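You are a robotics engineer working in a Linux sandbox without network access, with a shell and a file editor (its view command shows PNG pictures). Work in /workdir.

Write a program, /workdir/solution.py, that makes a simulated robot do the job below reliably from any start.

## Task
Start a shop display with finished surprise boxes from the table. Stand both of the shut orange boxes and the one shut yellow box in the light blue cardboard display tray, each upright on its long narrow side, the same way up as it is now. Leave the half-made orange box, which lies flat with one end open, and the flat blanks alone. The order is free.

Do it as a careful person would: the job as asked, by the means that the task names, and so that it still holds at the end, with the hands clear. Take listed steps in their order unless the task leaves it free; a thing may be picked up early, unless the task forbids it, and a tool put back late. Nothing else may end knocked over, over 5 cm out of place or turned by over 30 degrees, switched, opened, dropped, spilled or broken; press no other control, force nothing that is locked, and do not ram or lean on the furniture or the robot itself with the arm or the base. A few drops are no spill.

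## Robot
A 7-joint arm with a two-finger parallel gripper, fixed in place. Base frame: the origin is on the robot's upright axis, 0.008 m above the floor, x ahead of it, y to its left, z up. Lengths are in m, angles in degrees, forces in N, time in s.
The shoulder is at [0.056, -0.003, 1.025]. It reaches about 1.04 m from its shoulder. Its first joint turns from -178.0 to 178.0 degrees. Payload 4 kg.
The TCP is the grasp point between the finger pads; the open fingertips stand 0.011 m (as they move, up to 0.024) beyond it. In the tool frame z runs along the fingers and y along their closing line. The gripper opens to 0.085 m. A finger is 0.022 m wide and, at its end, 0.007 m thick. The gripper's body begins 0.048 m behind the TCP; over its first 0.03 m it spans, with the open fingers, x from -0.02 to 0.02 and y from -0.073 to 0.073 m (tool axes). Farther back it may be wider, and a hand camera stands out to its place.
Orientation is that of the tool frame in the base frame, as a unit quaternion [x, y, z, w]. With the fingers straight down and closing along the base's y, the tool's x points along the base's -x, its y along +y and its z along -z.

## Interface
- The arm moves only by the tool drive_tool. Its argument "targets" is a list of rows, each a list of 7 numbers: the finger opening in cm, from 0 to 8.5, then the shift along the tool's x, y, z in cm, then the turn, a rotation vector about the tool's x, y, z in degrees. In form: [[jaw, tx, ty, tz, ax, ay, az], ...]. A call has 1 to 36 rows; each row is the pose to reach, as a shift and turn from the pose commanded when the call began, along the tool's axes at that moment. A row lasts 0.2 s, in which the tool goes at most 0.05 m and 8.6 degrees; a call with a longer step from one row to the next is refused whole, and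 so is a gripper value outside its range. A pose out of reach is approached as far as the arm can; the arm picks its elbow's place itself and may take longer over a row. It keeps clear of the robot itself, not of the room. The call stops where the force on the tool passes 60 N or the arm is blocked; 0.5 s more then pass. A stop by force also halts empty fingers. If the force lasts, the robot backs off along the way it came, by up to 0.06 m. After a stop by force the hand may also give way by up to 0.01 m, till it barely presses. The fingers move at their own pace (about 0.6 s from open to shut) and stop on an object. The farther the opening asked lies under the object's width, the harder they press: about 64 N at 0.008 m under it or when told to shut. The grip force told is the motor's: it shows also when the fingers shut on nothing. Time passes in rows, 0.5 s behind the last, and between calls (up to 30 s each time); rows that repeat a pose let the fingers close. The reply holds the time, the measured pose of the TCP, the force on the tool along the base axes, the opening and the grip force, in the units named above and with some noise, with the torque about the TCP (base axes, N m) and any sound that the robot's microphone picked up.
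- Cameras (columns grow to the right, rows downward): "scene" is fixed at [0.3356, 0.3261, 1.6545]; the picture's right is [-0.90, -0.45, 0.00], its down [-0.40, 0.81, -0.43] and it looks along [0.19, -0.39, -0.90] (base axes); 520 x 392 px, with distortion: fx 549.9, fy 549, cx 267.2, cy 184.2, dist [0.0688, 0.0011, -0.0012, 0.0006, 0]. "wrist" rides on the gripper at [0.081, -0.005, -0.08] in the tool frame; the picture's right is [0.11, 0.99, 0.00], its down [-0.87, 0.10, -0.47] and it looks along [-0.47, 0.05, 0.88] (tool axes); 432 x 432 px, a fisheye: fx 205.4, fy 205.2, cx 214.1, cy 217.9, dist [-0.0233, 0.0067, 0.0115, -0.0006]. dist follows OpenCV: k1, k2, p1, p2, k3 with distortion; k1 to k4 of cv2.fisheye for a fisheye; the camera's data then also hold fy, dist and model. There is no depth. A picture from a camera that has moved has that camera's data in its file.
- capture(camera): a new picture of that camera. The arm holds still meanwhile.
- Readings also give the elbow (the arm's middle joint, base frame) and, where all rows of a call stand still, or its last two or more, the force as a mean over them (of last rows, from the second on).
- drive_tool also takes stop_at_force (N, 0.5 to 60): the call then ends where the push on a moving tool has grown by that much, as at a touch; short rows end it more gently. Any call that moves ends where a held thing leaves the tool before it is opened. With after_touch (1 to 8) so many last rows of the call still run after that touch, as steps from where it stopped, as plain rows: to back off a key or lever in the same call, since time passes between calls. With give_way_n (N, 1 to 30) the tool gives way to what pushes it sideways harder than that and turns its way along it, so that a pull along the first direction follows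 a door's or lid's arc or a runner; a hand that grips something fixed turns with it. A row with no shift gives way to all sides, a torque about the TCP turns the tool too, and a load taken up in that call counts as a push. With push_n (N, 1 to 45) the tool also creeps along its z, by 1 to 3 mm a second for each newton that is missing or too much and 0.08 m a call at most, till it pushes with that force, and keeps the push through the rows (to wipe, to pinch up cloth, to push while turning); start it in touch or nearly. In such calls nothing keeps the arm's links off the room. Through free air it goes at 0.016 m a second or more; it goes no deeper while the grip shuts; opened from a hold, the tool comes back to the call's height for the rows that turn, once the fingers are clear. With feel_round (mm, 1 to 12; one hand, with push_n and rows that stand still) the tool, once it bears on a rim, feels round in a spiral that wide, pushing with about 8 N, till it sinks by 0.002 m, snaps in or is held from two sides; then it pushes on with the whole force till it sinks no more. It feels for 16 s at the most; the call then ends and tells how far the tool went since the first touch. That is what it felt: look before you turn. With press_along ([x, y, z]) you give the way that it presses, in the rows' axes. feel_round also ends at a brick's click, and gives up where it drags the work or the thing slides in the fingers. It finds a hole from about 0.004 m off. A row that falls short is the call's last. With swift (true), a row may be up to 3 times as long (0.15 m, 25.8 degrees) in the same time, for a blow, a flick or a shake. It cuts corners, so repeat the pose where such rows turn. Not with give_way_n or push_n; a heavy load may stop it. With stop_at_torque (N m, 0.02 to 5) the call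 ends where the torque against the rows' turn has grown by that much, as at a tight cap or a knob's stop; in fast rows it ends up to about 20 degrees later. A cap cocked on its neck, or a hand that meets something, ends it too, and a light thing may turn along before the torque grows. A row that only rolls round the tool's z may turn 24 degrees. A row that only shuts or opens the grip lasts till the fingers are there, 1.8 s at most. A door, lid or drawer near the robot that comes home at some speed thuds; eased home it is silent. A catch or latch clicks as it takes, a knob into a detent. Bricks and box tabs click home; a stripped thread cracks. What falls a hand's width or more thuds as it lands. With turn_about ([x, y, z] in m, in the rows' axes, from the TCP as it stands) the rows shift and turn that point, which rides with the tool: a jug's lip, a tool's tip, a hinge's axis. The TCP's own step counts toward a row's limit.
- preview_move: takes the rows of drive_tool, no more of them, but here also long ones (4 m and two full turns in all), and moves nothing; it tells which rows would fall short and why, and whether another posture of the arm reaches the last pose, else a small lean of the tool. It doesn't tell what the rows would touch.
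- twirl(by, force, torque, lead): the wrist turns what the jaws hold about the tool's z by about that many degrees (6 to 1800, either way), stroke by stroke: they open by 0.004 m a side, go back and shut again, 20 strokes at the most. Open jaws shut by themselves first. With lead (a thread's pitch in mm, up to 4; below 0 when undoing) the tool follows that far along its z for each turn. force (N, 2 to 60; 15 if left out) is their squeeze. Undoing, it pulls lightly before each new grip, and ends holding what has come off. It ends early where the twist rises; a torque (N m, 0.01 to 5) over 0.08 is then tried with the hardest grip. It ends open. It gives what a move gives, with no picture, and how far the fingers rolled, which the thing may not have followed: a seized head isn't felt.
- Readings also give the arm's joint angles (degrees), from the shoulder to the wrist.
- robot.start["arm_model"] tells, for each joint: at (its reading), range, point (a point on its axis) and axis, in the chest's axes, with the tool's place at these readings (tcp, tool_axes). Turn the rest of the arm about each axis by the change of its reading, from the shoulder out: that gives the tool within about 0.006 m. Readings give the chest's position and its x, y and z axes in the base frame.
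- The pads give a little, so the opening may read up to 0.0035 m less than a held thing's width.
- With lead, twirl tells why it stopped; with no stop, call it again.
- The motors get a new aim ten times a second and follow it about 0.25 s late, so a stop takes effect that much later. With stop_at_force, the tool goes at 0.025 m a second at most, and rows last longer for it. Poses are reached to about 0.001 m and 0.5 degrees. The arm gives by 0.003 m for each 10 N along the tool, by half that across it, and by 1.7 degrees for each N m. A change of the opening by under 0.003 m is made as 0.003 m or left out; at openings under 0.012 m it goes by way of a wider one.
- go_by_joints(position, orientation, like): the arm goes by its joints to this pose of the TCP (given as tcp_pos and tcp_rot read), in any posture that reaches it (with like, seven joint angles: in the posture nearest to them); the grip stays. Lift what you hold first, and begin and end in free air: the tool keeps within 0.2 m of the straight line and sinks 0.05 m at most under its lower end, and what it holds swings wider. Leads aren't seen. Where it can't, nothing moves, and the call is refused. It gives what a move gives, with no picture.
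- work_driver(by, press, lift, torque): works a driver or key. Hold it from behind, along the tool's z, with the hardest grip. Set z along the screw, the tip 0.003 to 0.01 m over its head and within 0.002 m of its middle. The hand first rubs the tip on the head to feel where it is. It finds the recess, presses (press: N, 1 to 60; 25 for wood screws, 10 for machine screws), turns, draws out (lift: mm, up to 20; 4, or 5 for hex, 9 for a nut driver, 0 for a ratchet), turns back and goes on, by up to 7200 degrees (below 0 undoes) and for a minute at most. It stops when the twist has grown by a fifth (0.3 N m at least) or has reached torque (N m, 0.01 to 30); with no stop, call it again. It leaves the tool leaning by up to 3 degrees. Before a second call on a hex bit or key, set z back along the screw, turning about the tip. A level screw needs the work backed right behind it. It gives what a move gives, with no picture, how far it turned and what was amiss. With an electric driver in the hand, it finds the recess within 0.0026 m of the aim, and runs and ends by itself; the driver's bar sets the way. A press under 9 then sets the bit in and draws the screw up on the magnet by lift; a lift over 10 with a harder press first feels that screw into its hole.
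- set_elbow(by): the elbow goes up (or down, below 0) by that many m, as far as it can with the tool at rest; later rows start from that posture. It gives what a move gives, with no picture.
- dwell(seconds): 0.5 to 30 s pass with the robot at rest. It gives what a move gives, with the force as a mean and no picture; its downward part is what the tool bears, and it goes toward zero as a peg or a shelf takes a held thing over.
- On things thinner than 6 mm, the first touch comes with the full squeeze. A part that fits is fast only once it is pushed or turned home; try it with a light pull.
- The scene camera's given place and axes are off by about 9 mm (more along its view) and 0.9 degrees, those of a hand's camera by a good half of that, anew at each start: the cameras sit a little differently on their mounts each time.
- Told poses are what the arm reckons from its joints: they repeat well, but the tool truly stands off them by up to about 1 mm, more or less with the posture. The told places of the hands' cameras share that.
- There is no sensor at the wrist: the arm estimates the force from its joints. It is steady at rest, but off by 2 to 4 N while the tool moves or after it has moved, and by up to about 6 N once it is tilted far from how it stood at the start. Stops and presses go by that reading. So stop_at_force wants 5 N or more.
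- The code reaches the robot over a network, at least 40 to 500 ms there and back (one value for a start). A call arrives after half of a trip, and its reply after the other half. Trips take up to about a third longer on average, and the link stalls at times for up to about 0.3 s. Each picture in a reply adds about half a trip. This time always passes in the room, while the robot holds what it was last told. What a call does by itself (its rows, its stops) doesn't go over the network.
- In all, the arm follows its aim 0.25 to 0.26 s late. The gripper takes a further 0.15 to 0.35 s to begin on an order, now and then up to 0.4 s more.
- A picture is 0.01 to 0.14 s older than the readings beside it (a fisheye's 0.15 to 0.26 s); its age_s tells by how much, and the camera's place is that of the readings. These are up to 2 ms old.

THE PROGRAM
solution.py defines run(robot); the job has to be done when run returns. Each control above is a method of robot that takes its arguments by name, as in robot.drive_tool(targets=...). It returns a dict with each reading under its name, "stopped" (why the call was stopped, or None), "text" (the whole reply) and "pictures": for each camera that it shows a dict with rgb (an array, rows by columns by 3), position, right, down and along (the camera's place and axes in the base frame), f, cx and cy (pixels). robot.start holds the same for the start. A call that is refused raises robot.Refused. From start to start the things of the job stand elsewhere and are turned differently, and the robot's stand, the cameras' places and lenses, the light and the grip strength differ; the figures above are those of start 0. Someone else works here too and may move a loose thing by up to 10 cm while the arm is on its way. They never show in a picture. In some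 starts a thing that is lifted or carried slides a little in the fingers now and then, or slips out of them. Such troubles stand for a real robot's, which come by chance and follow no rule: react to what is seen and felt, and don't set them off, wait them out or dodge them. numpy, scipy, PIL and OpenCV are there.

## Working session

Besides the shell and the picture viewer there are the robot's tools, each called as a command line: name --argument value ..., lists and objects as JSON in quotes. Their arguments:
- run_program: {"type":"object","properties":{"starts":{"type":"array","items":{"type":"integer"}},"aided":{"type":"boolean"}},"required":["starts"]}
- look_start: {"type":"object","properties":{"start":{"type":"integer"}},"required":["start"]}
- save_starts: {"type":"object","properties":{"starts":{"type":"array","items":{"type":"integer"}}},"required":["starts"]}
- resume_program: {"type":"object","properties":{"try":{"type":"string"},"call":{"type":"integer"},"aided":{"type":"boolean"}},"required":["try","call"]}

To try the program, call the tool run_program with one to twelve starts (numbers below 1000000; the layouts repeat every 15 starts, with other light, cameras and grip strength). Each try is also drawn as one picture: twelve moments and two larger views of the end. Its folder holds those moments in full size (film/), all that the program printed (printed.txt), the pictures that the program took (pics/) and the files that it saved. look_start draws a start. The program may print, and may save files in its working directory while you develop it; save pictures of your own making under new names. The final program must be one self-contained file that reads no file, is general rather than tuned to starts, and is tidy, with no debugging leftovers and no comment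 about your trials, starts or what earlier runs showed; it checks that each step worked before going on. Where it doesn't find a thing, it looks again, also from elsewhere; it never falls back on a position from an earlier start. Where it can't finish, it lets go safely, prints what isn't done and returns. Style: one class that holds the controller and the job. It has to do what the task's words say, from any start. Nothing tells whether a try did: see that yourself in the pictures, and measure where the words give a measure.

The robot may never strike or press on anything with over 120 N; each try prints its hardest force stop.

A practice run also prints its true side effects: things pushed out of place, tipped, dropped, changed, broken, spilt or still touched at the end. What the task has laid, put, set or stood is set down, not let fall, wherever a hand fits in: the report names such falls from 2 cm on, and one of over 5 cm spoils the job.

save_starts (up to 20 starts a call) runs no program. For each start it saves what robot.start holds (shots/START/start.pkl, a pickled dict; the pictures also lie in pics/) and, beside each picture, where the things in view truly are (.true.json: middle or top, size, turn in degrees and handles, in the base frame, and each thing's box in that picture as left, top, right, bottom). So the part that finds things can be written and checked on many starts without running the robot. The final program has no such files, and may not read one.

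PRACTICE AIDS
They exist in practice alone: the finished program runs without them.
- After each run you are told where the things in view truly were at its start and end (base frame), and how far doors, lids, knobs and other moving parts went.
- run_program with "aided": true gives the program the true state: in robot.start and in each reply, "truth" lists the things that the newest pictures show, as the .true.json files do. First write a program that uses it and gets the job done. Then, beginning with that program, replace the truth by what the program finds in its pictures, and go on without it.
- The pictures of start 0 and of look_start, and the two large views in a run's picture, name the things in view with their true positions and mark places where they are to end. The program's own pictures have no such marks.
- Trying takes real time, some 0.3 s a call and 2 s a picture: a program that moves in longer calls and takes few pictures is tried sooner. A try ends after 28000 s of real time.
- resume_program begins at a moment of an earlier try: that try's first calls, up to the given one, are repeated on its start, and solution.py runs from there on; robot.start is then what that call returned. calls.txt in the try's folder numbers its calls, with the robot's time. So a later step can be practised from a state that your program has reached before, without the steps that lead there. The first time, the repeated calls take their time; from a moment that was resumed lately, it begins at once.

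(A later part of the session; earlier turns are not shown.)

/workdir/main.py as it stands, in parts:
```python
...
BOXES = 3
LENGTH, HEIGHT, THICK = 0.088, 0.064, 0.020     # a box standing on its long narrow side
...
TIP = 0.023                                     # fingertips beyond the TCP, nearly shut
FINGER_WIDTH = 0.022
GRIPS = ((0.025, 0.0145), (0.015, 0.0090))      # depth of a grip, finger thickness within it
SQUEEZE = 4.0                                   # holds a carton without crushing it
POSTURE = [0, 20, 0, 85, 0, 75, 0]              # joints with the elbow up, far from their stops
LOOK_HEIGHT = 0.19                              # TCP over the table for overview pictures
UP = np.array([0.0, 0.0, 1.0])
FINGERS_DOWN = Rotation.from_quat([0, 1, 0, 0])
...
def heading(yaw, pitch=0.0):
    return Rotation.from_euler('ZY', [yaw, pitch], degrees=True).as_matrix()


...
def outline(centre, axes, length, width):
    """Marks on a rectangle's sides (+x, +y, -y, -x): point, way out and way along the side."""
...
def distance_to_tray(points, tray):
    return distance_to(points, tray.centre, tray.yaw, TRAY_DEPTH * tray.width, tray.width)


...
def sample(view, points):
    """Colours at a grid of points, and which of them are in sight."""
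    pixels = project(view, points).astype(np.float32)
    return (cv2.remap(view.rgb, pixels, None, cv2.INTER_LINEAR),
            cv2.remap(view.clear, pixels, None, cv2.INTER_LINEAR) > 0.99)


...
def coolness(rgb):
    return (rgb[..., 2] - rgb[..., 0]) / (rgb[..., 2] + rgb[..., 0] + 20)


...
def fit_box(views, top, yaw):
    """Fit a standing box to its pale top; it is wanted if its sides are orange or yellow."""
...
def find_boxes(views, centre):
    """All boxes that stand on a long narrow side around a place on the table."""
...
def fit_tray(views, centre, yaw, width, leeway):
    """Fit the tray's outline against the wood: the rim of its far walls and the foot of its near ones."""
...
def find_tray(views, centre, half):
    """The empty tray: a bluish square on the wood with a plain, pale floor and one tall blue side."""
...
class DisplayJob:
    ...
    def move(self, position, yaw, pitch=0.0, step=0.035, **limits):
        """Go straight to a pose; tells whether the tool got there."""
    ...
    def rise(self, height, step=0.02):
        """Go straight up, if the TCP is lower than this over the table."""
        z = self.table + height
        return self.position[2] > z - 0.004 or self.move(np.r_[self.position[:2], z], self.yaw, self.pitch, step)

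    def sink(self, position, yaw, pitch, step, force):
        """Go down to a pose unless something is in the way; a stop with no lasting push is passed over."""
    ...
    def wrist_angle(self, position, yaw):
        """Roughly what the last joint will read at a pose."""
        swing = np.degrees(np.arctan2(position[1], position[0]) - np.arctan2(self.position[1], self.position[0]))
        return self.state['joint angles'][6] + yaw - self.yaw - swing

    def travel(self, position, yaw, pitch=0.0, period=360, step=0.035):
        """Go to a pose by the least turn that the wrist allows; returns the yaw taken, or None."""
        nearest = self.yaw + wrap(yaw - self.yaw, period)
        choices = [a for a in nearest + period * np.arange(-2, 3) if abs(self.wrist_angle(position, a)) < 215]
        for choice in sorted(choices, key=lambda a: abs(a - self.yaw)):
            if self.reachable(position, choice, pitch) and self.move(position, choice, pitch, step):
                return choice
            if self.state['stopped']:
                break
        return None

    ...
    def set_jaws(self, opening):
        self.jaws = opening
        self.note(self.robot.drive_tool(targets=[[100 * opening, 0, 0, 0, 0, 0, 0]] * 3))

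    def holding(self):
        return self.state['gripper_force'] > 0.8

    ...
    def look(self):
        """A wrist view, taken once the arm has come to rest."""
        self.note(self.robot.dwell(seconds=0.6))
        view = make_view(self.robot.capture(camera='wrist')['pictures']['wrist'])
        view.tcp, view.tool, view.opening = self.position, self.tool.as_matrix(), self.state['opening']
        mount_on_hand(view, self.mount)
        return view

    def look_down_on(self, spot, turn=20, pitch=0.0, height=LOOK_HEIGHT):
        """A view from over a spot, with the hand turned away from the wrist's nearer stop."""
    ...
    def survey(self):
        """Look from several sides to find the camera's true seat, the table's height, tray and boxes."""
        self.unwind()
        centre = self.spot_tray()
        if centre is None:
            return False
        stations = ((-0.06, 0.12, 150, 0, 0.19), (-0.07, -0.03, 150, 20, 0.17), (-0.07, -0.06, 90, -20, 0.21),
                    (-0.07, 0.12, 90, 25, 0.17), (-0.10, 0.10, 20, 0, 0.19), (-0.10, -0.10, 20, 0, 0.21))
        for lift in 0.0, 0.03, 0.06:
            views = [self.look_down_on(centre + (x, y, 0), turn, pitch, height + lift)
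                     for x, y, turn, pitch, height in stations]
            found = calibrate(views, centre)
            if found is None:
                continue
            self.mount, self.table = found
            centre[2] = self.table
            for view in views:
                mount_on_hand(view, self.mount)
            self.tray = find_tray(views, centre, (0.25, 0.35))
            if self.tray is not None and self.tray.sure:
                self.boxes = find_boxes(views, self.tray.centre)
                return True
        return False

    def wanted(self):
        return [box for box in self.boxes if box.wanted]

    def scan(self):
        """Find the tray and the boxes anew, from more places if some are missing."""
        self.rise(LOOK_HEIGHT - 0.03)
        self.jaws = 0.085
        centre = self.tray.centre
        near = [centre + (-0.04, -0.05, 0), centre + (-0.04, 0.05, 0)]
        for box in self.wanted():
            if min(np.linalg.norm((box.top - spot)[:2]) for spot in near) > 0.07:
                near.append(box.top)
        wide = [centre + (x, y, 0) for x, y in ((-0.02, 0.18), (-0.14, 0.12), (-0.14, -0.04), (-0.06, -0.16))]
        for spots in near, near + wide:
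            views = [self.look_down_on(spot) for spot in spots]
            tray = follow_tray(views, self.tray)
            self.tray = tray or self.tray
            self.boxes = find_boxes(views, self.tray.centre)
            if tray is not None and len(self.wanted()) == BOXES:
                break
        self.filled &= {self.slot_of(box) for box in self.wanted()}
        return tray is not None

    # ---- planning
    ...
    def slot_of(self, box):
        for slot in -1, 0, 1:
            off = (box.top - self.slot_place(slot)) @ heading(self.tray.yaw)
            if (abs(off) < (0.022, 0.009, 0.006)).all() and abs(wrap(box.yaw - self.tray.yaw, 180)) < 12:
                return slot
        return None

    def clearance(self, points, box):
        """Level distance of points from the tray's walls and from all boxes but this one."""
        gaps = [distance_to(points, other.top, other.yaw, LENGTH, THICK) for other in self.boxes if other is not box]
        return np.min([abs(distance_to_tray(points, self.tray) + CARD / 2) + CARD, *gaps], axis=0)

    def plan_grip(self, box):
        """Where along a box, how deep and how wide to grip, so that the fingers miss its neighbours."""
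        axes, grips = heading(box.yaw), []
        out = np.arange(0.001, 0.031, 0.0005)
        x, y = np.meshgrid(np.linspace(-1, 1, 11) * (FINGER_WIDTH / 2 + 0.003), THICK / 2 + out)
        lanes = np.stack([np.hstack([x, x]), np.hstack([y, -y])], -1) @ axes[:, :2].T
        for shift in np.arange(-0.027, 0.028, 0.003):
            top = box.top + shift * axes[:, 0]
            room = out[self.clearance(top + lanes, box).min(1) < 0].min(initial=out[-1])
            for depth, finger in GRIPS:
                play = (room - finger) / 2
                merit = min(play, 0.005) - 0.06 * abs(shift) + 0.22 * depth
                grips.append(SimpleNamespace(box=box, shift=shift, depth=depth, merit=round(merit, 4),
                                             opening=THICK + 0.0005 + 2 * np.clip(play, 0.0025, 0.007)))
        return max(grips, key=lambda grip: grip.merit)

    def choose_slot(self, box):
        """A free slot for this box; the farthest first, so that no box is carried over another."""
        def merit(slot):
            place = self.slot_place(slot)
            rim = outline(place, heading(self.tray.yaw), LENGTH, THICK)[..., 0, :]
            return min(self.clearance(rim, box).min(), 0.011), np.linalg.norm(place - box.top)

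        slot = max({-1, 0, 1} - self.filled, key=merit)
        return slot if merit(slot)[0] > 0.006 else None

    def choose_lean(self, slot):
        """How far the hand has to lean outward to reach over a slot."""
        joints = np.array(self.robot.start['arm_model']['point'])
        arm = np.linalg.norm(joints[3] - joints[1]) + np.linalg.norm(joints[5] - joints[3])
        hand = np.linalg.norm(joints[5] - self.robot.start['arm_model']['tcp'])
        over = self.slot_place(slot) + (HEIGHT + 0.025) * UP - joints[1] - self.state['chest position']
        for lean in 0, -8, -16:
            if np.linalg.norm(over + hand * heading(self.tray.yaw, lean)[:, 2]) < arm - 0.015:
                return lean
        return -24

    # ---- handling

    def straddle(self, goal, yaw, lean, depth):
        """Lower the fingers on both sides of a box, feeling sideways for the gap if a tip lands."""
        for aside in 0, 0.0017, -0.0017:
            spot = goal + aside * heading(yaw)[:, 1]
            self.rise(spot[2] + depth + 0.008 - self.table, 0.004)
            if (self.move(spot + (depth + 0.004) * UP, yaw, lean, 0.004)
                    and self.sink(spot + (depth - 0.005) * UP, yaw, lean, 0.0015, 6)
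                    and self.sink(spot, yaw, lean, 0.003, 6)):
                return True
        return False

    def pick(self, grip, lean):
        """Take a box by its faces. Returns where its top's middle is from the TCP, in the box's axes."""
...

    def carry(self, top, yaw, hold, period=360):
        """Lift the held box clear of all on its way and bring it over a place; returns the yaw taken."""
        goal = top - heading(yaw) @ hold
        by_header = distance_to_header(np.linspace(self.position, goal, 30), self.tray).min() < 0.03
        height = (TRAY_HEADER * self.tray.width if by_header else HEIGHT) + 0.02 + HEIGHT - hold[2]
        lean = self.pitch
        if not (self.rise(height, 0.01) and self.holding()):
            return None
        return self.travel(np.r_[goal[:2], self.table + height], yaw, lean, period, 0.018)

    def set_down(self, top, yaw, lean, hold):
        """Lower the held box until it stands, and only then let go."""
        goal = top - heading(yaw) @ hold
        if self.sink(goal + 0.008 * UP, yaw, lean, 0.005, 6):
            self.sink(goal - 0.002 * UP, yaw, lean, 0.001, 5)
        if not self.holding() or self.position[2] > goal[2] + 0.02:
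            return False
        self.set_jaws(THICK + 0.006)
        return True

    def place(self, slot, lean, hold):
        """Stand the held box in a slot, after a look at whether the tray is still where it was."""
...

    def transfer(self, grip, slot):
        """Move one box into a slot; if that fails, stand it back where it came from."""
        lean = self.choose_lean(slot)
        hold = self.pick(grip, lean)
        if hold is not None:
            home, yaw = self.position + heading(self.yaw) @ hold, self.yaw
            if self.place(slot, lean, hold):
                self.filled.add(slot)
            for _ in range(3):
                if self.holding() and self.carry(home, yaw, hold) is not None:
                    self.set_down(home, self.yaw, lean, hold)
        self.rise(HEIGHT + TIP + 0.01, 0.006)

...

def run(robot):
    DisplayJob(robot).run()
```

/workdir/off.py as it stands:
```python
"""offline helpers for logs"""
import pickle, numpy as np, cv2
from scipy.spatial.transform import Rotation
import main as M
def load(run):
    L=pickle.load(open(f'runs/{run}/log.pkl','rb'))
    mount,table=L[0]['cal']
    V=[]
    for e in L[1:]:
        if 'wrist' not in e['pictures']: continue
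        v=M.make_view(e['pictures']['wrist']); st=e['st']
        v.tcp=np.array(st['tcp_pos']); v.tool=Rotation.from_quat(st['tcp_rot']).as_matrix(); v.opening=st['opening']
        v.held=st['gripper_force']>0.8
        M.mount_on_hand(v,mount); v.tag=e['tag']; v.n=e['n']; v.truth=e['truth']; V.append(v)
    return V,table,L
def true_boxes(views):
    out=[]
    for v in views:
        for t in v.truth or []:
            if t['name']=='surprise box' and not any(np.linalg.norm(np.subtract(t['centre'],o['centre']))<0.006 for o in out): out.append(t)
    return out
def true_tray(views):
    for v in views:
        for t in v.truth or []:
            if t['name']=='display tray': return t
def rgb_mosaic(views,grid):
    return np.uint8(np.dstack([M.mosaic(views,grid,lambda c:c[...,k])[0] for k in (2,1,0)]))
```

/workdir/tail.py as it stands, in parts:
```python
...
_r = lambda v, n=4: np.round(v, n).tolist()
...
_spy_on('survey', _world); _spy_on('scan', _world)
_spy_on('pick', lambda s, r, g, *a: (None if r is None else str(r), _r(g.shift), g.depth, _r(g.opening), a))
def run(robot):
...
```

```bash
cd /workdir && sed -n 300,440p main.py
```

```text
def find_boxes(views, centre):
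    """All boxes that stand on a long narrow side around a place on the table."""
    grid = plane(centre, (0.24, 0.36), 0.0015, centre[2] + HEIGHT)
    image, seen = mosaic(views, grid, brightness)
    boxes = []
    for top, yaw in find_rectangles(image, seen, grid, (LENGTH, THICK), 0.005, 4, 0.06)[:60]:
        spine = top + np.outer(np.linspace(-0.4, 0.4, 9), heading(yaw)[:, 0] * LENGTH)
        if all(distance_to(spine, box.top, box.yaw, LENGTH, THICK).min() > 0.003 for box in boxes):
            box = fit_box(views, top, yaw)
            if np.nansum(box.support) > 2.0:
                boxes.append(box)
    return boxes


def fit_tray(views, centre, yaw, width, leeway):
    """Fit the tray's outline against the wood: the rim of its far walls and the foot of its near ones."""
    eyes = np.array([view.position for view in views])[:, None]

    def model(p):
        foot = outline(np.r_[p[:2], centre[2]], heading(p[2]), TRAY_DEPTH * p[3], p[3])
        far = ((eyes - foot[:, 0, 0]) * foot[:, 0, 1]).sum(-1) < 0
        marks = np.repeat(foot[None], len(views), 0)
        marks[..., 0, 2] += (far * p[3] * [TRAY_HEADER, TRAY_WALL, TRAY_WALL, TRAY_WALL])[..., None]
        return marks

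    p, support = fit_edges(views, coolness, model, [*centre[:2], yaw, width], [0.02, 0.02, 10, leeway],
                           (0.014, 0.007, 0.003), 0.05, 0.002)
    return SimpleNamespace(centre=np.r_[p[:2], centre[2]], yaw=wrap(p[2]), width=p[3], support=support,
                           sure=borne_out(support[1:], 0.4) and abs(p[3] / TRAY_WIDTH - 1) < 0.18)


def header_blue(views, centre, yaw, width):
    """The share of the header card's supposed place that is bluer than the tray's inside."""
    y, z = np.meshgrid(np.linspace(-0.46, 0.46, 15), np.linspace(TRAY_WALL + 0.06, TRAY_HEADER - 0.03, 6))
    points = centre + width * np.stack([np.full_like(y, TRAY_DEPTH / 2), y, z], -1) @ heading(yaw).T
    blue = []
    for view in views:
        rgb, seen = sample(view, points)
        inside = sample(view, plane(centre, (0.04, 0.04), 0.005, centre[2] + 0.03))[0]
        blue.extend(coolness(rgb)[seen] > np.median(coolness(inside)) + 0.2)
    return np.mean(blue or [0])


def tray_candidates(views, centre, half, width):
    grid = plane(centre, half, 0.003, centre[2])
    image, seen = mosaic(views, grid, lambda rgb: 0.5 + coolness(rgb), TRAY_WALL * width)
    return find_rectangles(image, seen, grid, (0.98 * width,) * 2, 0.02, 6, 0.03, sides=3)[:6]


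def find_tray(views, centre, half):
    """The empty tray: a bluish square on the wood with a plain, pale floor and one tall blue side."""
    found = []
    for spot, yaw in tray_candidates(views, centre, half, TRAY_WIDTH):
        yaw = max(yaw + np.arange(0, 360, 90), key=lambda a: header_blue(views, spot, a, TRAY_WIDTH))
        tray = fit_tray(views, spot, yaw, TRAY_WIDTH, 0.01)
        floor = mosaic(views, plane(tray.centre, (0.03, 0.03), 0.002, centre[2] + 0.02), brightness)[0]
        rough = abs(floor - cv2.GaussianBlur(floor, (0, 0), 3)).mean()
        if rough < 0.018 and floor.mean() > 0.45:
            found.append((np.nansum(tray.support[1:]) + floor.mean() - 30 * rough, tray))
    return max(found, key=lambda pair: pair[0])[1] if found else None


def follow_tray(views, tray):
    """The known tray, with or without boxes in it, where it is now."""
    same = fit_tray(views, tray.centre, tray.yaw, tray.width, 1e-5)
    if same.sure:
        moved = np.linalg.norm(same.centre - tray.centre) > 0.003 or abs(wrap(same.yaw - tray.yaw)) > 2
        return same if moved else tray
    fits = [fit_tray(views, spot, tray.yaw + wrap(yaw - tray.yaw, 90), tray.width, 1e-5)
            for spot, yaw in tray_candidates(views, tray.centre, (0.21, 0.21), tray.width)]
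    return max((fit for fit in fits if fit.sure), key=lambda fit: np.nansum(fit.support), default=None)


# ---------------------------------------------------------------- the job

class DisplayJob:
    """Drives the arm and does the job. A tool pose is a position, a yaw and a pitch about the
    fingers' closing line; at yaw 0 and pitch 0 the fingers point down and close along y."""

    def __init__(self, robot):
        self.robot = robot
        self.yaw = 0.0
        self.note(robot.start)
        self.jaws = min(self.state['opening'], 0.085)
        self.mount = np.zeros(6)
        self.table = TABLE_GUESS
        self.tray = None
        self.boxes = []
        self.filled = set()

    # ---- moving

    def note(self, reply):
        self.state = reply
        self.position = np.array(reply['tcp_pos'], float)
        self.tool = Rotation.from_quat(reply['tcp_rot'])
        yaw, self.pitch, _ = (self.tool * FINGERS_DOWN.inv()).as_euler('ZYX', degrees=True)
        self.yaw += wrap(yaw - self.yaw)

    def path(self, position, yaw, pitch, step, turn=7.5):
        start, end = np.r_[self.position, self.yaw, self.pitch], np.r_[position, yaw, pitch]
        count = max(np.linalg.norm((end - start)[:3]) / step, np.linalg.norm((end - start)[3:]) / turn)
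        return np.linspace(start, end, int(count) + 2)[1:]

    def rows(self, poses):
        back = self.tool.inv()
        turns = back * Rotation.from_euler('ZY', poses[:, 3:], degrees=True) * FINGERS_DOWN
        return np.column_stack([np.full(len(poses), 100 * self.jaws), 100 * back.apply(poses[:, :3] - self.position),
                                turns.as_rotvec(degrees=True)]).tolist()

    def move(self, position, yaw, pitch=0.0, step=0.035, **limits):
        """Go straight to a pose; tells whether the tool got there."""
        poses = self.path(position, yaw, pitch, step)
        for part in np.array_split(poses, int(np.ceil(len(poses) / 22))):
            self.note(self.robot.drive_tool(targets=self.rows(part), **limits))
            short = np.linalg.norm(self.position - part[-1, :3]) > 0.005
            if self.state['stopped'] or short or np.hypot(*(part[-1, 3:] - (self.yaw, self.pitch))) > 3:
                return False
        return True

    def rise(self, height, step=0.02):
        """Go straight up, if the TCP is lower than this over the table."""
        z = self.table + height
        return self.position[2] > z - 0.004 or self.move(np.r_[self.position[:2], z], self.yaw, self.pitch, step)

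    def sink(self, position, yaw, pitch, step, force):
        """Go down to a pose unless something is in the way; a stop with no lasting push is passed over."""
        resting = self.state['ft_force'][2]
        for _ in range(3):
            if self.move(position, yaw, pitch, step, stop_at_force=force):
                return True
            if self.state['ft_force'][2] > resting + 2 or 'left the tool' in self.state['text']:
                break
        return False

    def reachable(self, position, yaw, pitch):
        reply = self.robot.preview_move(targets=self.rows(self.path(position, yaw, pitch, 0.05, 20)))
        return 'fall short' not in reply['text']

    def wrist_angle(self, position, yaw):
```

View /workdir/start0/pics/000_scene.png

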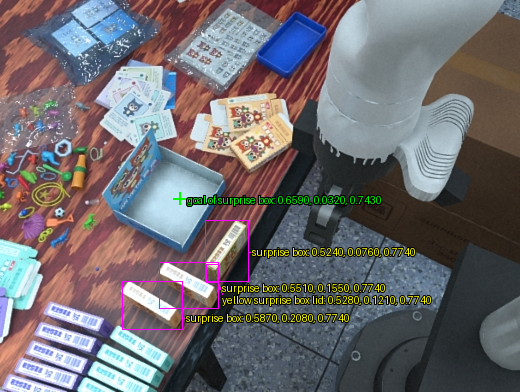

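```bash
cd /workdir && python3 - <<'EOF'
s=open('main.py').read()
def rep(a,b):
    global s
    assert s.count(a)==1,(s.count(a),a)
    s=s.replace(a,b)
def between(a,b,new):
    global s
    i=s.index(a); j=s.index(b,i)
    s=s[:i]+new+s[j:]

rep("""FINGER_WIDTH = 0.022
GRIPS = ((0.025, 0.0145), (0.015, 0.0090))      # depth of a grip, finger thickness within it
""","""FINGER_WIDTH, FINGER_THICK = 0.022, 0.0145
GRIP_DEPTH = 0.032                              # fingertips under the top of a held box
""")
rep("""        for choice in sorted(choices, key=lambda a: abs(a - self.yaw)):
""","""        choices.sort(key=lambda a: abs(a - self.yaw) + 12 * max(abs(self.wrist_angle(position, a)) - 170, 0))
        for choice in choices:
""")
between("    def plan_grip(self, box):","    def choose_slot",'''    def plan_grip(self, box):
        """Where along a box and how wide to grip, and how far to keep aside of a close neighbour."""
        axes, grips = heading(box.yaw), []
        out = np.arange(0.001, 0.031, 0.0005)
        x, y = np.meshgrid(np.linspace(-1, 1, 11) * (FINGER_WIDTH / 2 + 0.003), THICK / 2 + out)
        lanes = np.stack([np.dstack([x, y]), np.dstack([x, -y])]) @ axes[:, :2].T
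        for shift in np.arange(-0.027, 0.028, 0.003):
            blocked = self.clearance(box.top + shift * axes[:, 0] + lanes, box).min(-1) < 0
            spare = (np.where(blocked, out, out[-1]).min(-1) - FINGER_THICK) / 2
            play = np.clip(spare.min(), 0.003, 0.007)
            left, right = np.clip(play - spare, 0, play)
            grips.append(SimpleNamespace(box=box, along=shift * axes[:, 0], aside=(right - left) * axes[:, 1],
                                         opening=THICK + 2 * play,
                                         merit=round(min(spare.min(), 0.005) - 0.06 * abs(shift), 4)))
        return max(grips, key=lambda grip: grip.merit)

''')
rep("""        return -24

""",'''        return -24

    def next_transfer(self):
        """The grip and slot for the next box: one not yet tried in vain, with the most room around it."""
        def rank(grip):
            tries = sum(np.linalg.norm(grip.box.top - top) < THICK for top in self.tried)
            return tries, -grip.merit, distance_to_tray(grip.box.top, self.tray)

        grips = [self.plan_grip(box) for box in self.wanted() if self.slot_of(box) not in self.filled]
        for grip in sorted(grips, key=rank):
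            slot = self.choose_slot(grip.box)
            if slot is not None:
                return grip, slot
        return None

''')
rep("""        self.filled = set()
""","""        self.filled = set()
        self.tried = []
""")
between("    def straddle(self","    def carry(self",'''    def straddle(self, goal, yaw, lean, aside):
        """Lower the fingers on both sides of a box, feeling sideways for the gap if one of them lands.

        The thin tips go in first, and then move aside to make room for the thicker part above them.
        """
        for search in 0, 0.0015, -0.0015:
            spot = goal + search * heading(yaw)[:, 1]
            entry = spot + (GRIP_DEPTH - 0.003) * UP
            self.rise(entry[2] + 0.011 - self.table, 0.004)
            if (self.move(entry + 0.007 * UP, yaw, lean, 0.004) and self.sink(entry, yaw, lean, 0.0015, 6)
                    and self.move(entry + aside, yaw, lean, 0.001)
                    and self.sink(entry + aside - 0.006 * UP, yaw, lean, 0.0015, 6)
                    and self.sink(spot + aside, yaw, lean, 0.003, 6)):
                return True
        return False

    def pick(self, grip, lean):
        """Take a box by its faces. Returns where its top's middle is from the TCP, in the box's axes."""
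        self.jaws = grip.opening
        top = grip.box.top
        yaw = self.travel(top + 0.09 * UP, grip.box.yaw, lean, period=180)
        if yaw is None:
            return None
        reach = grip.along - GRIP_DEPTH * UP + TIP * heading(yaw, lean)[:, 2]
        for _ in range(3):
            if not self.move(top + reach + (GRIP_DEPTH + 0.014) * UP, yaw, lean, 0.015):
                return None
            now = fit_box([self.look()], top, yaw)
            if not now.sure:
                return None
            aimed = np.linalg.norm(now.top - top) < 0.002 and abs(now.yaw - yaw) < 2
            top, yaw = now.top, now.yaw
            if aimed:
                break
        if not (self.straddle(top + reach, yaw, lean, grip.aside) and self.grip(THICK)):
            return None
        return (top - self.position) @ heading(yaw) * (1, 0, 1)

''')
rep("else HEIGHT) + 0.02 + HEIGHT - hold[2]","else HEIGHT) + SLIDE + HEIGHT - hold[2]")
rep("self.position[2] > goal[2] + 0.02:","self.position[2] > goal[2] + SLIDE:")
rep("self.set_jaws(THICK + 0.006)","self.set_jaws(THICK + 0.005)")
rep("SQUEEZE = 4.0 ","SLIDE = 0.028                                   # how much lower a held box may come to hang\nSQUEEZE = 4.0 ")
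between("    def transfer(self","def run(robot)",'''    def let_go(self):
        """Lower what is still held until it rests, open the fingers and draw them clear."""
        if self.holding():
            self.sink(np.r_[self.position[:2], self.table + TIP + 0.01], self.yaw, self.pitch, 0.004, 6)
        if self.jaws < THICK + 0.005:
            self.set_jaws(THICK + 0.005)
        self.rise(HEIGHT + TIP + 0.01, 0.006)
        self.rise(LOOK_HEIGHT - 0.03)

    def transfer(self, grip, slot):
        """Move one box into a slot; if that fails, stand it back where it came from."""
        self.tried.append(grip.box.top)
        lean = self.choose_lean(slot)
        hold = self.pick(grip, lean)
        if hold is not None:
            home, yaw = self.position + heading(self.yaw) @ hold, self.yaw
            if self.place(slot, lean, hold):
                self.filled.add(slot)
            for _ in range(3):
                if self.holding() and self.carry(home, yaw, hold) is not None:
                    self.set_down(home, self.yaw, lean, hold)
        self.let_go()

    def fill_tray(self):
        """Move box after box, looking at the result each time, until all are seen standing in the tray."""
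        idle = 0
        while len(self.filled) < BOXES and len(self.tried) < 5 * BOXES and idle < 3:
            step = self.next_transfer()
            if step is None:
                idle += 1
            else:
                self.transfer(*step)
            self.scan(LOOK_HEIGHT + 0.02 * idle)

    def run(self):
        try:
            try:
                if self.survey():
                    self.fill_tray()
            finally:
                self.let_go()
        except self.robot.Refused as refusal:
            print(f'The robot refused a move: {refusal}')
        if self.tray is None:
            print('Not done: the display tray was not found, so no box was moved.')
        elif len(self.filled) < BOXES:
            print(f'Not done: {BOXES - len(self.filled)} of the {BOXES} boxes could not be stood in the tray.')
        else:
            print(f'Done: all {BOXES} boxes stand in the tray.')


''')
rep("""            self.tray = find_tray(views, centre, (0.25, 0.35))
            if self.tray is not None and self.tray.sure:
                self.boxes = find_boxes(views, self.tray.centre)
""","""            tray = find_tray(views, centre, (0.25, 0.35))
            if tray is not None and tray.sure:
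                self.tray, self.boxes = tray, find_boxes(views, tray.centre)
""")
rep("""    def scan(self):
        \"\"\"Find the tray and the boxes anew, from more places if some are missing.\"\"\"
        self.rise(LOOK_HEIGHT - 0.03)
""","""    def scan(self, height):
        \"\"\"Find the tray and the boxes anew, from more places if some are missing.\"\"\"
""")
rep("views = [self.look_down_on(spot) for spot in spots]","views = [self.look_down_on(spot, height=height) for spot in spots]")
rep("""        self.filled &= {self.slot_of(box) for box in self.wanted()}
        return tray is not None
""","""        self.filled &= {self.slot_of(box) for box in self.wanted()}
""")
rep("def carry(self, top, yaw, hold, period=360):","def carry(self, top, yaw, hold):")
rep("yaw, lean, period, 0.018)","yaw, lean, step=0.018)")
open('main.py','w').write(s)
t=open('tail.py').read()
t=t.replace("_r(g.shift), g.depth, _r(g.opening), a","_r(g.along), _r(g.aside), _r(g.opening), a")
open('tail.py','w').write(t)
EOF
cat main.py tail.py > solution.py && python3 -c "import solution" && cat > shade.py <<'EOF'
import sys,glob
from off import *
from multiprocessing import Pool
def one(r):
    try: V,table,L=load(r[5:])
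    except Exception as e: return r+' skip'
    S=V[:6]
    tr=true_tray(S)
    if tr is None: return r+' no truth'
    c=np.r_[tr['top'][:2],table]
    tray=M.find_tray(S,c,(0.25,0.35))
    B=M.find_boxes(S,c); T=true_boxes(S)
    good=[];bad=[]
    for b in B:
        d=min(np.linalg.norm(b.top[:2]-t['centre'][:2]) for t in T)
        if b.sure: (good if b.wanted else bad).append(round(float(b.shade),2))
    close=[]
    for v in V:
        if 'pick' in v.tag:
            t=min((t for t in v.truth if t['name']=='surprise box'),key=lambda t:np.linalg.norm(t['centre']-v.tcp))
            yaw=(Rotation.from_matrix(v.tool)*M.FINGERS_DOWN.inv()).as_euler('ZYX',degrees=True)[0]
            f=M.fit_box([v],np.r_[t['centre'][:2],table+M.HEIGHT],yaw); close.append((round(float(f.shade),2),round(float(np.nanmean(f.support)),2)))
    held=[np.round(M.fit_tray([v],tray.centre,tray.yaw,tray.width,1e-5).support[1:],1).tolist() for v in V if v.held]
    return f'{r[5:]} want {sorted(good)} other {sorted(bad)[:3]} n{len(bad)} close {close} held {held}'
R=sorted(sum([glob.glob(f'runs/{a}*') for a in sys.argv[1:]],[]))
with Pool(4) as p:
    for x in p.imap(one,R): print(x)
EOF
nproc; OMP_NUM_THREADS=1 python3 shade.py 008 016
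```

```text
2
008_start16 want [-0.23, -0.17, -0.16] other [0.1, 0.1, 0.1] n7 close [(-0.22, 0.96), (-0.19, 0.94), (-0.24, 1.0)] held [[1.0, 1.0, 1.0], [1.0, 0.9, 1.0], [0.9, 1.0, 1.0]]
008_start17 want [-0.27, -0.22, -0.2] other [0.1, 0.11, 0.12] n7 close [(-0.3, 1.0), (-0.2, 0.96), (-0.34, 1.0)] held [[1.0, 1.0, 1.0], [1.0, 1.0, 1.0], [0.9, 0.9, 1.0]]
008_start18 want [-0.25, -0.2, -0.19] other [0.12, 0.12, 0.13] n9 close [(-0.32, 1.0), (-0.29, 1.0), (-0.3, 1.0)] held [[1.0, 0.9, 1.0], [0.9, 1.0, 1.0], [1.0, 1.0, 1.0]]
008_start2 want [-0.32, -0.28, -0.27] other [0.03, 0.03, 0.04] n8 close [(-0.31, 1.0), (-0.31, 0.98), (-0.35, 0.94), (-0.35, 1.0), (-0.36, 1.0), (-0.32, 0.98), (-0.36, 1.0), (-0.36, 0.88), (-0.35, 1.0), (-0.32, 1.0), (-0.33, 1.0), (-0.35, 1.0)] held []
008_start20 want [-0.19, -0.16, -0.14] other [0.09, 0.14, 0.16] n10 close [(-0.2, 1.0), (-0.25, 1.0), (-0.27, 1.0)] held [[1.0, 1.0, 1.0], [1.0, 1.0, 1.0], [0.9, 0.9, 1.0]]
008_start21 want [-0.15, -0.13, -0.11] other [0.08, 0.08, 0.08] n8 close [(-0.08, 1.0), (1.0, 1.0), (-0.22, 1.0)] held [[1.0, 1.0, 1.0], [1.0, 0.9, 1.0], [0.8, 1.0, 1.0]]
008_start22 want [-0.27, -0.19, -0.18] other [0.1, 0.1, 0.1] n9 close [(-0.32, 1.0), (-0.28, 1.0), (-0.29, 1.0)] held [[1.0, 1.0, 1.0], [0.8, 1.0, 1.0], [1.0, 1.0, 1.0]]
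008_start23 want [-0.1, -0.07, -0.07] other [0.07, 0.08, 0.08] n9 close [(-0.03, 1.0), (-0.09, 1.0), (-0.17, 1.0), (-0.18, 1.0), (-0.18, 0.96), (-0.18, 1.0), (-0.18, 1.0), (-0.18, 1.0), (-0.18, 0.96), (-0.18, 1.0), (-0.17, 1.0), (-0.18, 0.98)] held [[1.0, 1.0, 1.0], [1.0, 1.0, 1.0]]
008_start24 want [-0.24, -0.2, -0.18] other [0.09, 0.1, 0.1] n8 close [(-0.35, 1.0), (-0.15, 1.0), (-0.29, 1.0)] held [[1.0, 1.0, 1.0], [0.8, 0.9, 1.0], [0.8, 1.0, 1.0]]
008_start25 want [-0.24, -0.19, -0.18] other [0.07, 0.07, 0.07] n8 close [(-0.31, 1.0), (-0.29, 1.0), (-0.3, 1.0)] held [[1.0, 1.0, 1.0], [0.8, 1.0, 1.0], [1.0, 0.9, 1.0]]
008_start26 want [-0.17, -0.17, -0.13] other [0.13, 0.14, 0.14] n7 close [(-0.22, 1.0), (-0.11, 1.0), (-0.24, 1.0)] held [[1.0, 0.8, 1.0], [0.9, 0.9, 1.0], [1.0, 0.8, 1.0]]
008_start7 want [-0.22, -0.16, -0.14] other [0.09, 0.09, 0.09] n9 close [(-0.28, 1.0), (-0.26, 1.0), (-0.26, 1.0), (-0.26, 1.0), (-0.25, 1.0), (-0.26, 1.0), (-0.26, 1.0), (-0.25, 1.0), (-0.26, 1.0), (-0.26, 1.0), (-0.26, 1.0), (-0.25, 1.0)] held [[1.0, 1.0, 1.0]]
016_start2 want [-0.31, -0.29, -0.27] other [0.03, 0.04, 0.04] n8 close [(-0.39, 1.0), (-0.36, 1.0), (-0.36, 1.0), (-0.27, 1.0)] held [[1.0, 1.0, 1.0], [0.9, 1.0, 1.0], [1.0, 1.0, 1.0], [1.0, 1.0, 1.0]]
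016_start23 want [-0.11, -0.1, -0.09] other [0.15, 0.15, 0.15] n7 close [(-0.19, 1.0), (-0.11, 1.0), (-0.18, 1.0)] held [[1.0, 0.8, 1.0], [0.9, 1.0, 1.0], [0.9, 0.9, 1.0]]
016_start27 want [-0.18, -0.18, -0.13] other [0.14, 0.17, 0.19] n5 close [(-0.25, 1.0), (-0.3, 1.0), (-0.28, 1.0)] held [[1.0, 0.9, 1.0], [1.0, 1.0, 1.0], [1.0, 0.9, 1.0]]
016_start28 want [-0.24, -0.19, -0.18] other [0.09, 0.09, 0.1] n7 close [(-0.26, 1.0), (-0.19, 0.88), (-0.28, 1.0)] held [[1.0, 1.0, 1.0], [1.0, 0.9, 1.0], [0.9, 0.9, 1.0]]
016_start29 want [-0.26, -0.23, -0.22] other [0.09, 0.14, 0.14] n8 close [(-0.32, 1.0), (-0.33, 1.0), (-0.31, 1.0)] held [[1.0, 1.0, 1.0], [1.0, 1.0, 1.0], [1.0, 1.0, 1.0]]
016_start30 want [-0.19, -0.19, -0.18] other [0.12, 0.12, 0.13] n9 close [(-0.28, 1.0), (-0.28, 1.0), (-0.3, 1.0)] held [[1.0, 1.0, 1.0], [1.0, 0.9, 1.0], [0.8, 0.9, 1.0]]
016_start31 want [-0.23, -0.16, -0.13] other [0.17, 0.18, 0.18] n9 close [(-0.24, 1.0), (-0.24, 1.0), (-0.26, 1.0)] held [[1.0, 0.7, 1.0], [1.0, 0.9, 1.0], [0.8, 0.9, 1.0]]
016_start32 want [-0.21, -0.17, -0.14] other [0.16, 0.16, 0.16] n9 close [(-0.29, 1.0), (-0.24, 1.0), (-0.27, 1.0)] held [[1.0, 1.0, 1.0], [1.0, 0.9, 1.0], [1.0, 0.9, 1.0]]
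016_start33 want [-0.24, -0.17, -0.16] other [0.13, 0.16, 0.16] n8 close [(-0.2, 1.0), (-0.24, 1.0), (-0.27, 1.0)] held [[1.0, 0.8, 1.0], [1.0, 1.0, 1.0], [1.0, 1.0, 1.0]]
016_start7 want [-0.21, -0.17, -0.14] other [0.15, 0.16, 0.16] n9 close [(-0.2, 1.0), (-0.25, 1.0), (-0.25, 1.0)] held [[1.0, 1.0, 1.0], [0.7, 1.0, 1.0], [1.0, 1.0, 1.0]]
```

```bash
cd /workdir && cat > shade2.py <<'EOF'
import sys,glob,pickle
from off import *
from multiprocessing import Pool
def one(r):
    V,table,L=load(r[5:])
    S=V[:6]
    tr=true_tray(S)
    c=np.r_[tr['top'][:2],table]
    out=[]
    groups=[S]; cur=[]
    for v in V[6:]:
        if 'scan' in v.tag: cur.append(v)
        elif cur: groups.append(cur); cur=[]
    if cur: groups.append(cur)
    for gi,G in enumerate(groups[:5]):
      T=true_boxes(G)
      for b in M.find_boxes(G,c):
        if not b.sure: continue
        pts,outw,_=M.outline(b.top,M.heading(b.yaw),M.LENGTH,M.THICK).reshape(-1,3,3).transpose(1,0,2)
        side=[];top=[]
        for v in G:
            rays=v.position-pts; facing=(rays*outw).sum(1)>0.2*np.linalg.norm(rays,axis=1)
            rgb,seen=M.sample(v,pts[:,None]-np.outer([0.006,0.010,0.014],M.UP)); side.extend(rgb[seen&facing[:,None]])
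            rgb,seen=M.sample(v,(pts-0.003*outw)[:,None]); top.extend(rgb[seen])
        out.append((r[5:],gi,b.wanted,np.array(side),np.array(top),b.top))
    return out
R=sorted(sum([glob.glob(f'runs/{a}*') for a in sys.argv[1:]],[]))
with Pool(2) as p: D=sum(p.map(one,R),[])
pickle.dump(D,open('shade.pkl','wb'))
EOF
OMP_NUM_THREADS=1 python3 shade2.py 008 016 && python3 - <<'EOF'
import pickle,numpy as np,main as M
D=[d for d in pickle.load(open('shade.pkl','rb')) if len(d[3])]
def yel(c): 
    m=c[...,:2].min(-1); return (m-c[...,2])/(m+c[...,2]+20)
F={'cool':lambda d:-np.median(M.coolness(d[3])),
   'cool-top':lambda d:-np.median(M.coolness(d[3]))+np.median(M.coolness(d[4])),
   'yel':lambda d:np.median(yel(d[3])),
   'yel-top':lambda d:np.median(yel(d[3]))-np.median(yel(d[4])),
   'yelnorm':lambda d:np.median(yel(d[3]/np.median(d[4],0)*220)),
   'yel70':lambda d:np.percentile(yel(d[3]),70),
   'yelnorm70':lambda d:np.percentile(yel(d[3]/np.median(d[4],0)*220),70),
   }
for k,f in F.items():
    a=np.array([f(d) for d in D if d[2]]); b=np.array([f(d) for d in D if not d[2]])
    print(k,len(a),len(b),'want',np.percentile(a,[0,2,10,50,100]).round(3),'other',np.percentile(b,[0,50,90,98,100]).round(3))
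for d in D:
    if d[0] in('016_start2','016_start23') and d[1]==0: print(d[0],d[2],np.median(d[3],0).round(),np.median(d[4],0).round(),len(d[3]))
EOF
```

```text
cool 279 784 want [-0.01   0.007  0.042  0.153  0.354] other [-0.301 -0.155 -0.082 -0.027  0.002]
cool-top 279 784 want [-0.015 -0.004  0.025  0.139  0.289] other [-0.266 -0.049 -0.016  0.01   0.038]
yel 279 784 want [-0.011  0.004  0.025  0.093  0.219] other [-0.301 -0.161 -0.083 -0.028  0.002]
yel-top 279 784 want [-0.015 -0.004  0.02   0.09   0.172] other [-0.265 -0.05  -0.016  0.01   0.038]
yelnorm 279 784 want [-0.019 -0.004  0.019  0.082  0.164] other [-0.267 -0.052 -0.015 -0.004  0.015]
yel70 279 784 want [0.006 0.026 0.045 0.12  0.249] other [-0.245 -0.118 -0.054 -0.004  0.026]
yelnorm70 279 784 want [-0.007  0.022  0.046  0.106  0.184] other [-0.22  -0.014 -0.     0.021  0.032]
016_start2 False [164. 210. 194.] [217. 236. 220.] 167
016_start2 False [201. 230. 214.] [217. 236. 221.] 126
016_start2 False [ 85. 117. 104.] [222. 238. 222.] 179
016_start2 True [140.  99.  71.] [255. 235. 217.] 152
016_start2 False [189. 230. 214.] [216. 237. 221.] 114
016_start2 True [156. 129.  79.] [255. 240. 199.] 180
016_start2 False [201. 232. 216.] [211. 235. 219.] 101
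016_start2 True [159. 105.  72.] [255. 236. 218.] 180
016_start2 False [ 98.  80. 126.] [233. 216. 229.] 315
016_start2 False [ 84.  78. 125.] [229. 213. 226.] 326
016_start2 False [184. 176. 199.] [219. 208. 224.] 213
016_start23 True [125. 105.  93.] [249. 255. 255.] 78
016_start23 True [111. 102.  89.] [246. 255. 255.] 104
016_start23 False [ 78. 117. 131.] [190. 254. 255.] 180
016_start23 True [124. 123.  99.] [243. 254. 247.] 204
016_start23 False [135. 194. 207.] [191. 254. 255.] 177
016_start23 False [185. 251. 254.] [195. 254. 255.] 141
016_start23 False [ 94.  86. 159.] [215. 229. 255.] 296
016_start23 False [ 76.  83. 162.] [209. 225. 254.] 227
016_start23 False [179. 252. 254.] [194. 254. 255.] 144
016_start23 False [184. 250. 254.] [190. 253. 254.] 144
```

```bash
cd /workdir && python3 - <<'EOF'
import pickle,numpy as np,main as M
D=[d for d in pickle.load(open('shade.pkl','rb')) if len(d[3])]
for d in D:
    c=np.median(M.coolness(d[3]))
    if abs(c)<0.03: print(d[0],d[1],d[2],round(float(c),3),np.percentile(M.coolness(d[3]),[10,25,75]).round(2),np.median(d[3],0).round(),np.median(d[4],0).round(),len(d[3]),d[5].round(3))
EOF
```

```text
008_start2 0 False 0.027 [-0.03 -0.01  0.06] [184. 210. 196.] [201. 221. 205.] 126 [0.64  0.294 0.812]
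008_start2 1 False 0.021 [-0.04 -0.02  0.12] [202. 230. 215.] [244. 246. 228.] 281 [0.64  0.293 0.812]
008_start2 1 True -0.014 [-0.05 -0.03  0.03] [234. 242. 225.] [245. 246. 228.] 231 [0.646 0.342 0.813]
008_start2 1 False 0.009 [-0.04 -0.02  0.05] [224. 240. 223.] [243. 245. 228.] 254 [0.642 0.319 0.812]
008_start2 2 False 0.022 [-0.04 -0.02  0.1 ] [201. 226. 211.] [238. 244. 226.] 278 [0.64  0.293 0.813]
008_start2 2 True -0.018 [-0.05 -0.03  0.03] [231. 236. 219.] [239. 243. 225.] 227 [0.646 0.342 0.813]
008_start2 2 False 0.006 [-0.04 -0.03  0.04] [220. 234. 217.] [239. 244. 227.] 252 [0.642 0.318 0.813]
008_start2 3 False 0.02 [-0.04 -0.02  0.1 ] [194. 218. 203.] [235. 241. 223.] 278 [0.64  0.293 0.813]
008_start2 3 True -0.016 [-0.04 -0.03  0.03] [227. 240. 222.] [237. 243. 226.] 227 [0.646 0.342 0.813]
008_start2 3 False 0.006 [-0.04 -0.02  0.05] [217. 228. 212.] [237. 240. 223.] 252 [0.642 0.318 0.813]
008_start2 4 False 0.021 [-0.04 -0.02  0.1 ] [199. 220. 204.] [236. 242. 224.] 279 [0.64  0.293 0.813]
008_start2 4 True -0.021 [-0.05 -0.04  0.03] [227. 231. 215.] [236. 241. 223.] 228 [0.646 0.342 0.813]
008_start2 4 False 0.006 [-0.05 -0.03  0.04] [212. 229. 213.] [236. 240. 224.] 255 [0.642 0.318 0.813]
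008_start20 3 True -0.028 [-0.14 -0.12  0.01] [84. 84. 73.] [203. 222. 214.] 72 [0.67  0.085 0.812]
008_start23 1 True -0.0 [-0.05 -0.03  0.04] [151. 167. 153.] [249. 255. 253.] 412 [ 0.658 -0.05   0.82 ]
008_start23 2 True -0.004 [-0.06 -0.04  0.03] [131. 145. 130.] [251. 255. 253.] 339 [ 0.658 -0.051  0.82 ]
008_start23 3 False -0.0 [-0.06 -0.03  0.03] [134. 149. 133.] [249. 255. 252.] 339 [ 0.658 -0.051  0.82 ]
008_start23 4 False -0.002 [-0.06 -0.04  0.03] [132. 147. 132.] [252. 255. 253.] 341 [ 0.658 -0.051  0.82 ]
008_start26 2 True -0.022 [-0.1  -0.06  0.04] [115. 116. 108.] [162. 168. 181.] 108 [0.708 0.041 0.816]
016_start2 0 False 0.027 [-0.02 -0.    0.07] [201. 230. 214.] [217. 236. 221.] 126 [0.641 0.294 0.812]
016_start2 1 False 0.022 [-0.03 -0.01  0.07] [209. 232. 216.] [220. 239. 223.] 139 [0.646 0.341 0.814]
016_start2 2 False 0.025 [-0.03 -0.    0.07] [200. 225. 211.] [220. 236. 220.] 105 [0.646 0.342 0.814]
016_start2 2 False 0.027 [-0.02  0.    0.12] [210. 206. 220.] [239. 227. 240.] 111 [0.737 0.324 0.814]
016_start2 3 False 0.02 [-0.04 -0.01  0.08] [214. 235. 220.] [226. 240. 225.] 72 [0.646 0.341 0.814]
016_start2 3 True -0.002 [-0.02 -0.01  0.  ] [210. 220. 210.] [215. 225. 216.] 48 [ 0.756 -0.308  0.815]
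016_start2 4 False 0.028 [-0.03 -0.01  0.07] [205. 229. 213.] [220. 236. 221.] 160 [0.645 0.342 0.813]
016_start2 4 False 0.029 [-0.02  0.    0.07] [205. 232. 216.] [221. 239. 224.] 168 [0.642 0.318 0.814]
016_start2 4 False 0.02 [-0.02 -0.    0.07] [206. 197. 212.] [219. 207. 222.] 190 [0.738 0.323 0.814]
016_start23 1 True -0.014 [-0.05 -0.03  0.03] [146. 163. 143.] [242. 254. 247.] 144 [ 0.659 -0.05   0.819]
016_start23 2 True -0.009 [-0.05 -0.02  0.04] [130. 151. 145.] [243. 255. 248.] 108 [ 0.659 -0.05   0.819]
016_start23 2 True 0.01 [-0.06 -0.04  0.03] [168. 171. 166.] [251. 255. 255.] 84 [ 0.659 -0.007  0.819]
016_start23 3 True -0.007 [-0.05 -0.02  0.04] [122. 142. 137.] [236. 252. 243.] 108 [ 0.659 -0.05   0.819]
016_start23 3 True -0.008 [-0.08 -0.06  0.05] [149. 148. 144.] [251. 255. 255.] 108 [0.658 0.036 0.82 ]
016_start23 3 True -0.01 [-0.06 -0.05  0.03] [145. 147. 147.] [249. 255. 255.] 84 [ 0.659 -0.007  0.82 ]
016_start27 3 True -0.024 [-0.2  -0.15  0.01] [98. 88. 84.] [206. 210. 215.] 72 [ 0.73  -0.021  0.807]
016_start31 2 True -0.007 [-0.12 -0.11  0.04] [110. 122.  97.] [213. 232. 213.] 498 [0.71  0.033 0.807]
016_start31 3 True -0.003 [-0.1  -0.06  0.04] [ 90. 102.  89.] [212. 232. 213.] 72 [0.71  0.033 0.807]
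016_start33 2 True -0.029 [-0.16 -0.14  0.01] [109. 106.  88.] [217. 219. 210.] 144 [0.714 0.053 0.81 ]
016_start7 2 True -0.016 [-0.16 -0.14  0.03] [105. 111.  87.] [206. 215. 196.] 144 [0.659 0.066 0.816]
016_start7 3 True -0.017 [-0.19 -0.16  0.03] [91. 88. 77.] [222. 227. 229.] 63 [0.662 0.023 0.815]
016_start7 3 True -0.018 [-0.16 -0.11  0.02] [82. 88. 72.] [211. 217. 199.] 72 [0.659 0.066 0.816]
```

```bash
cd /workdir && python3 - <<'EOF'
from off import *
ims=[]
for r in '016_start2','016_start23':
    V,table,L=load(r)
    sc=[v for v in V if 'scan' in v.tag]
    ims.append(np.hstack([V[0].rgb,V[4].rgb,sc[-1].rgb]))
cv2.imwrite('pics/cast.png',cv2.resize(np.uint8(np.vstack(ims))[...,::-1],None,fx=1.4,fy=1.4,interpolation=cv2.INTER_CUBIC))
EOF
```

```text
(no output)
```

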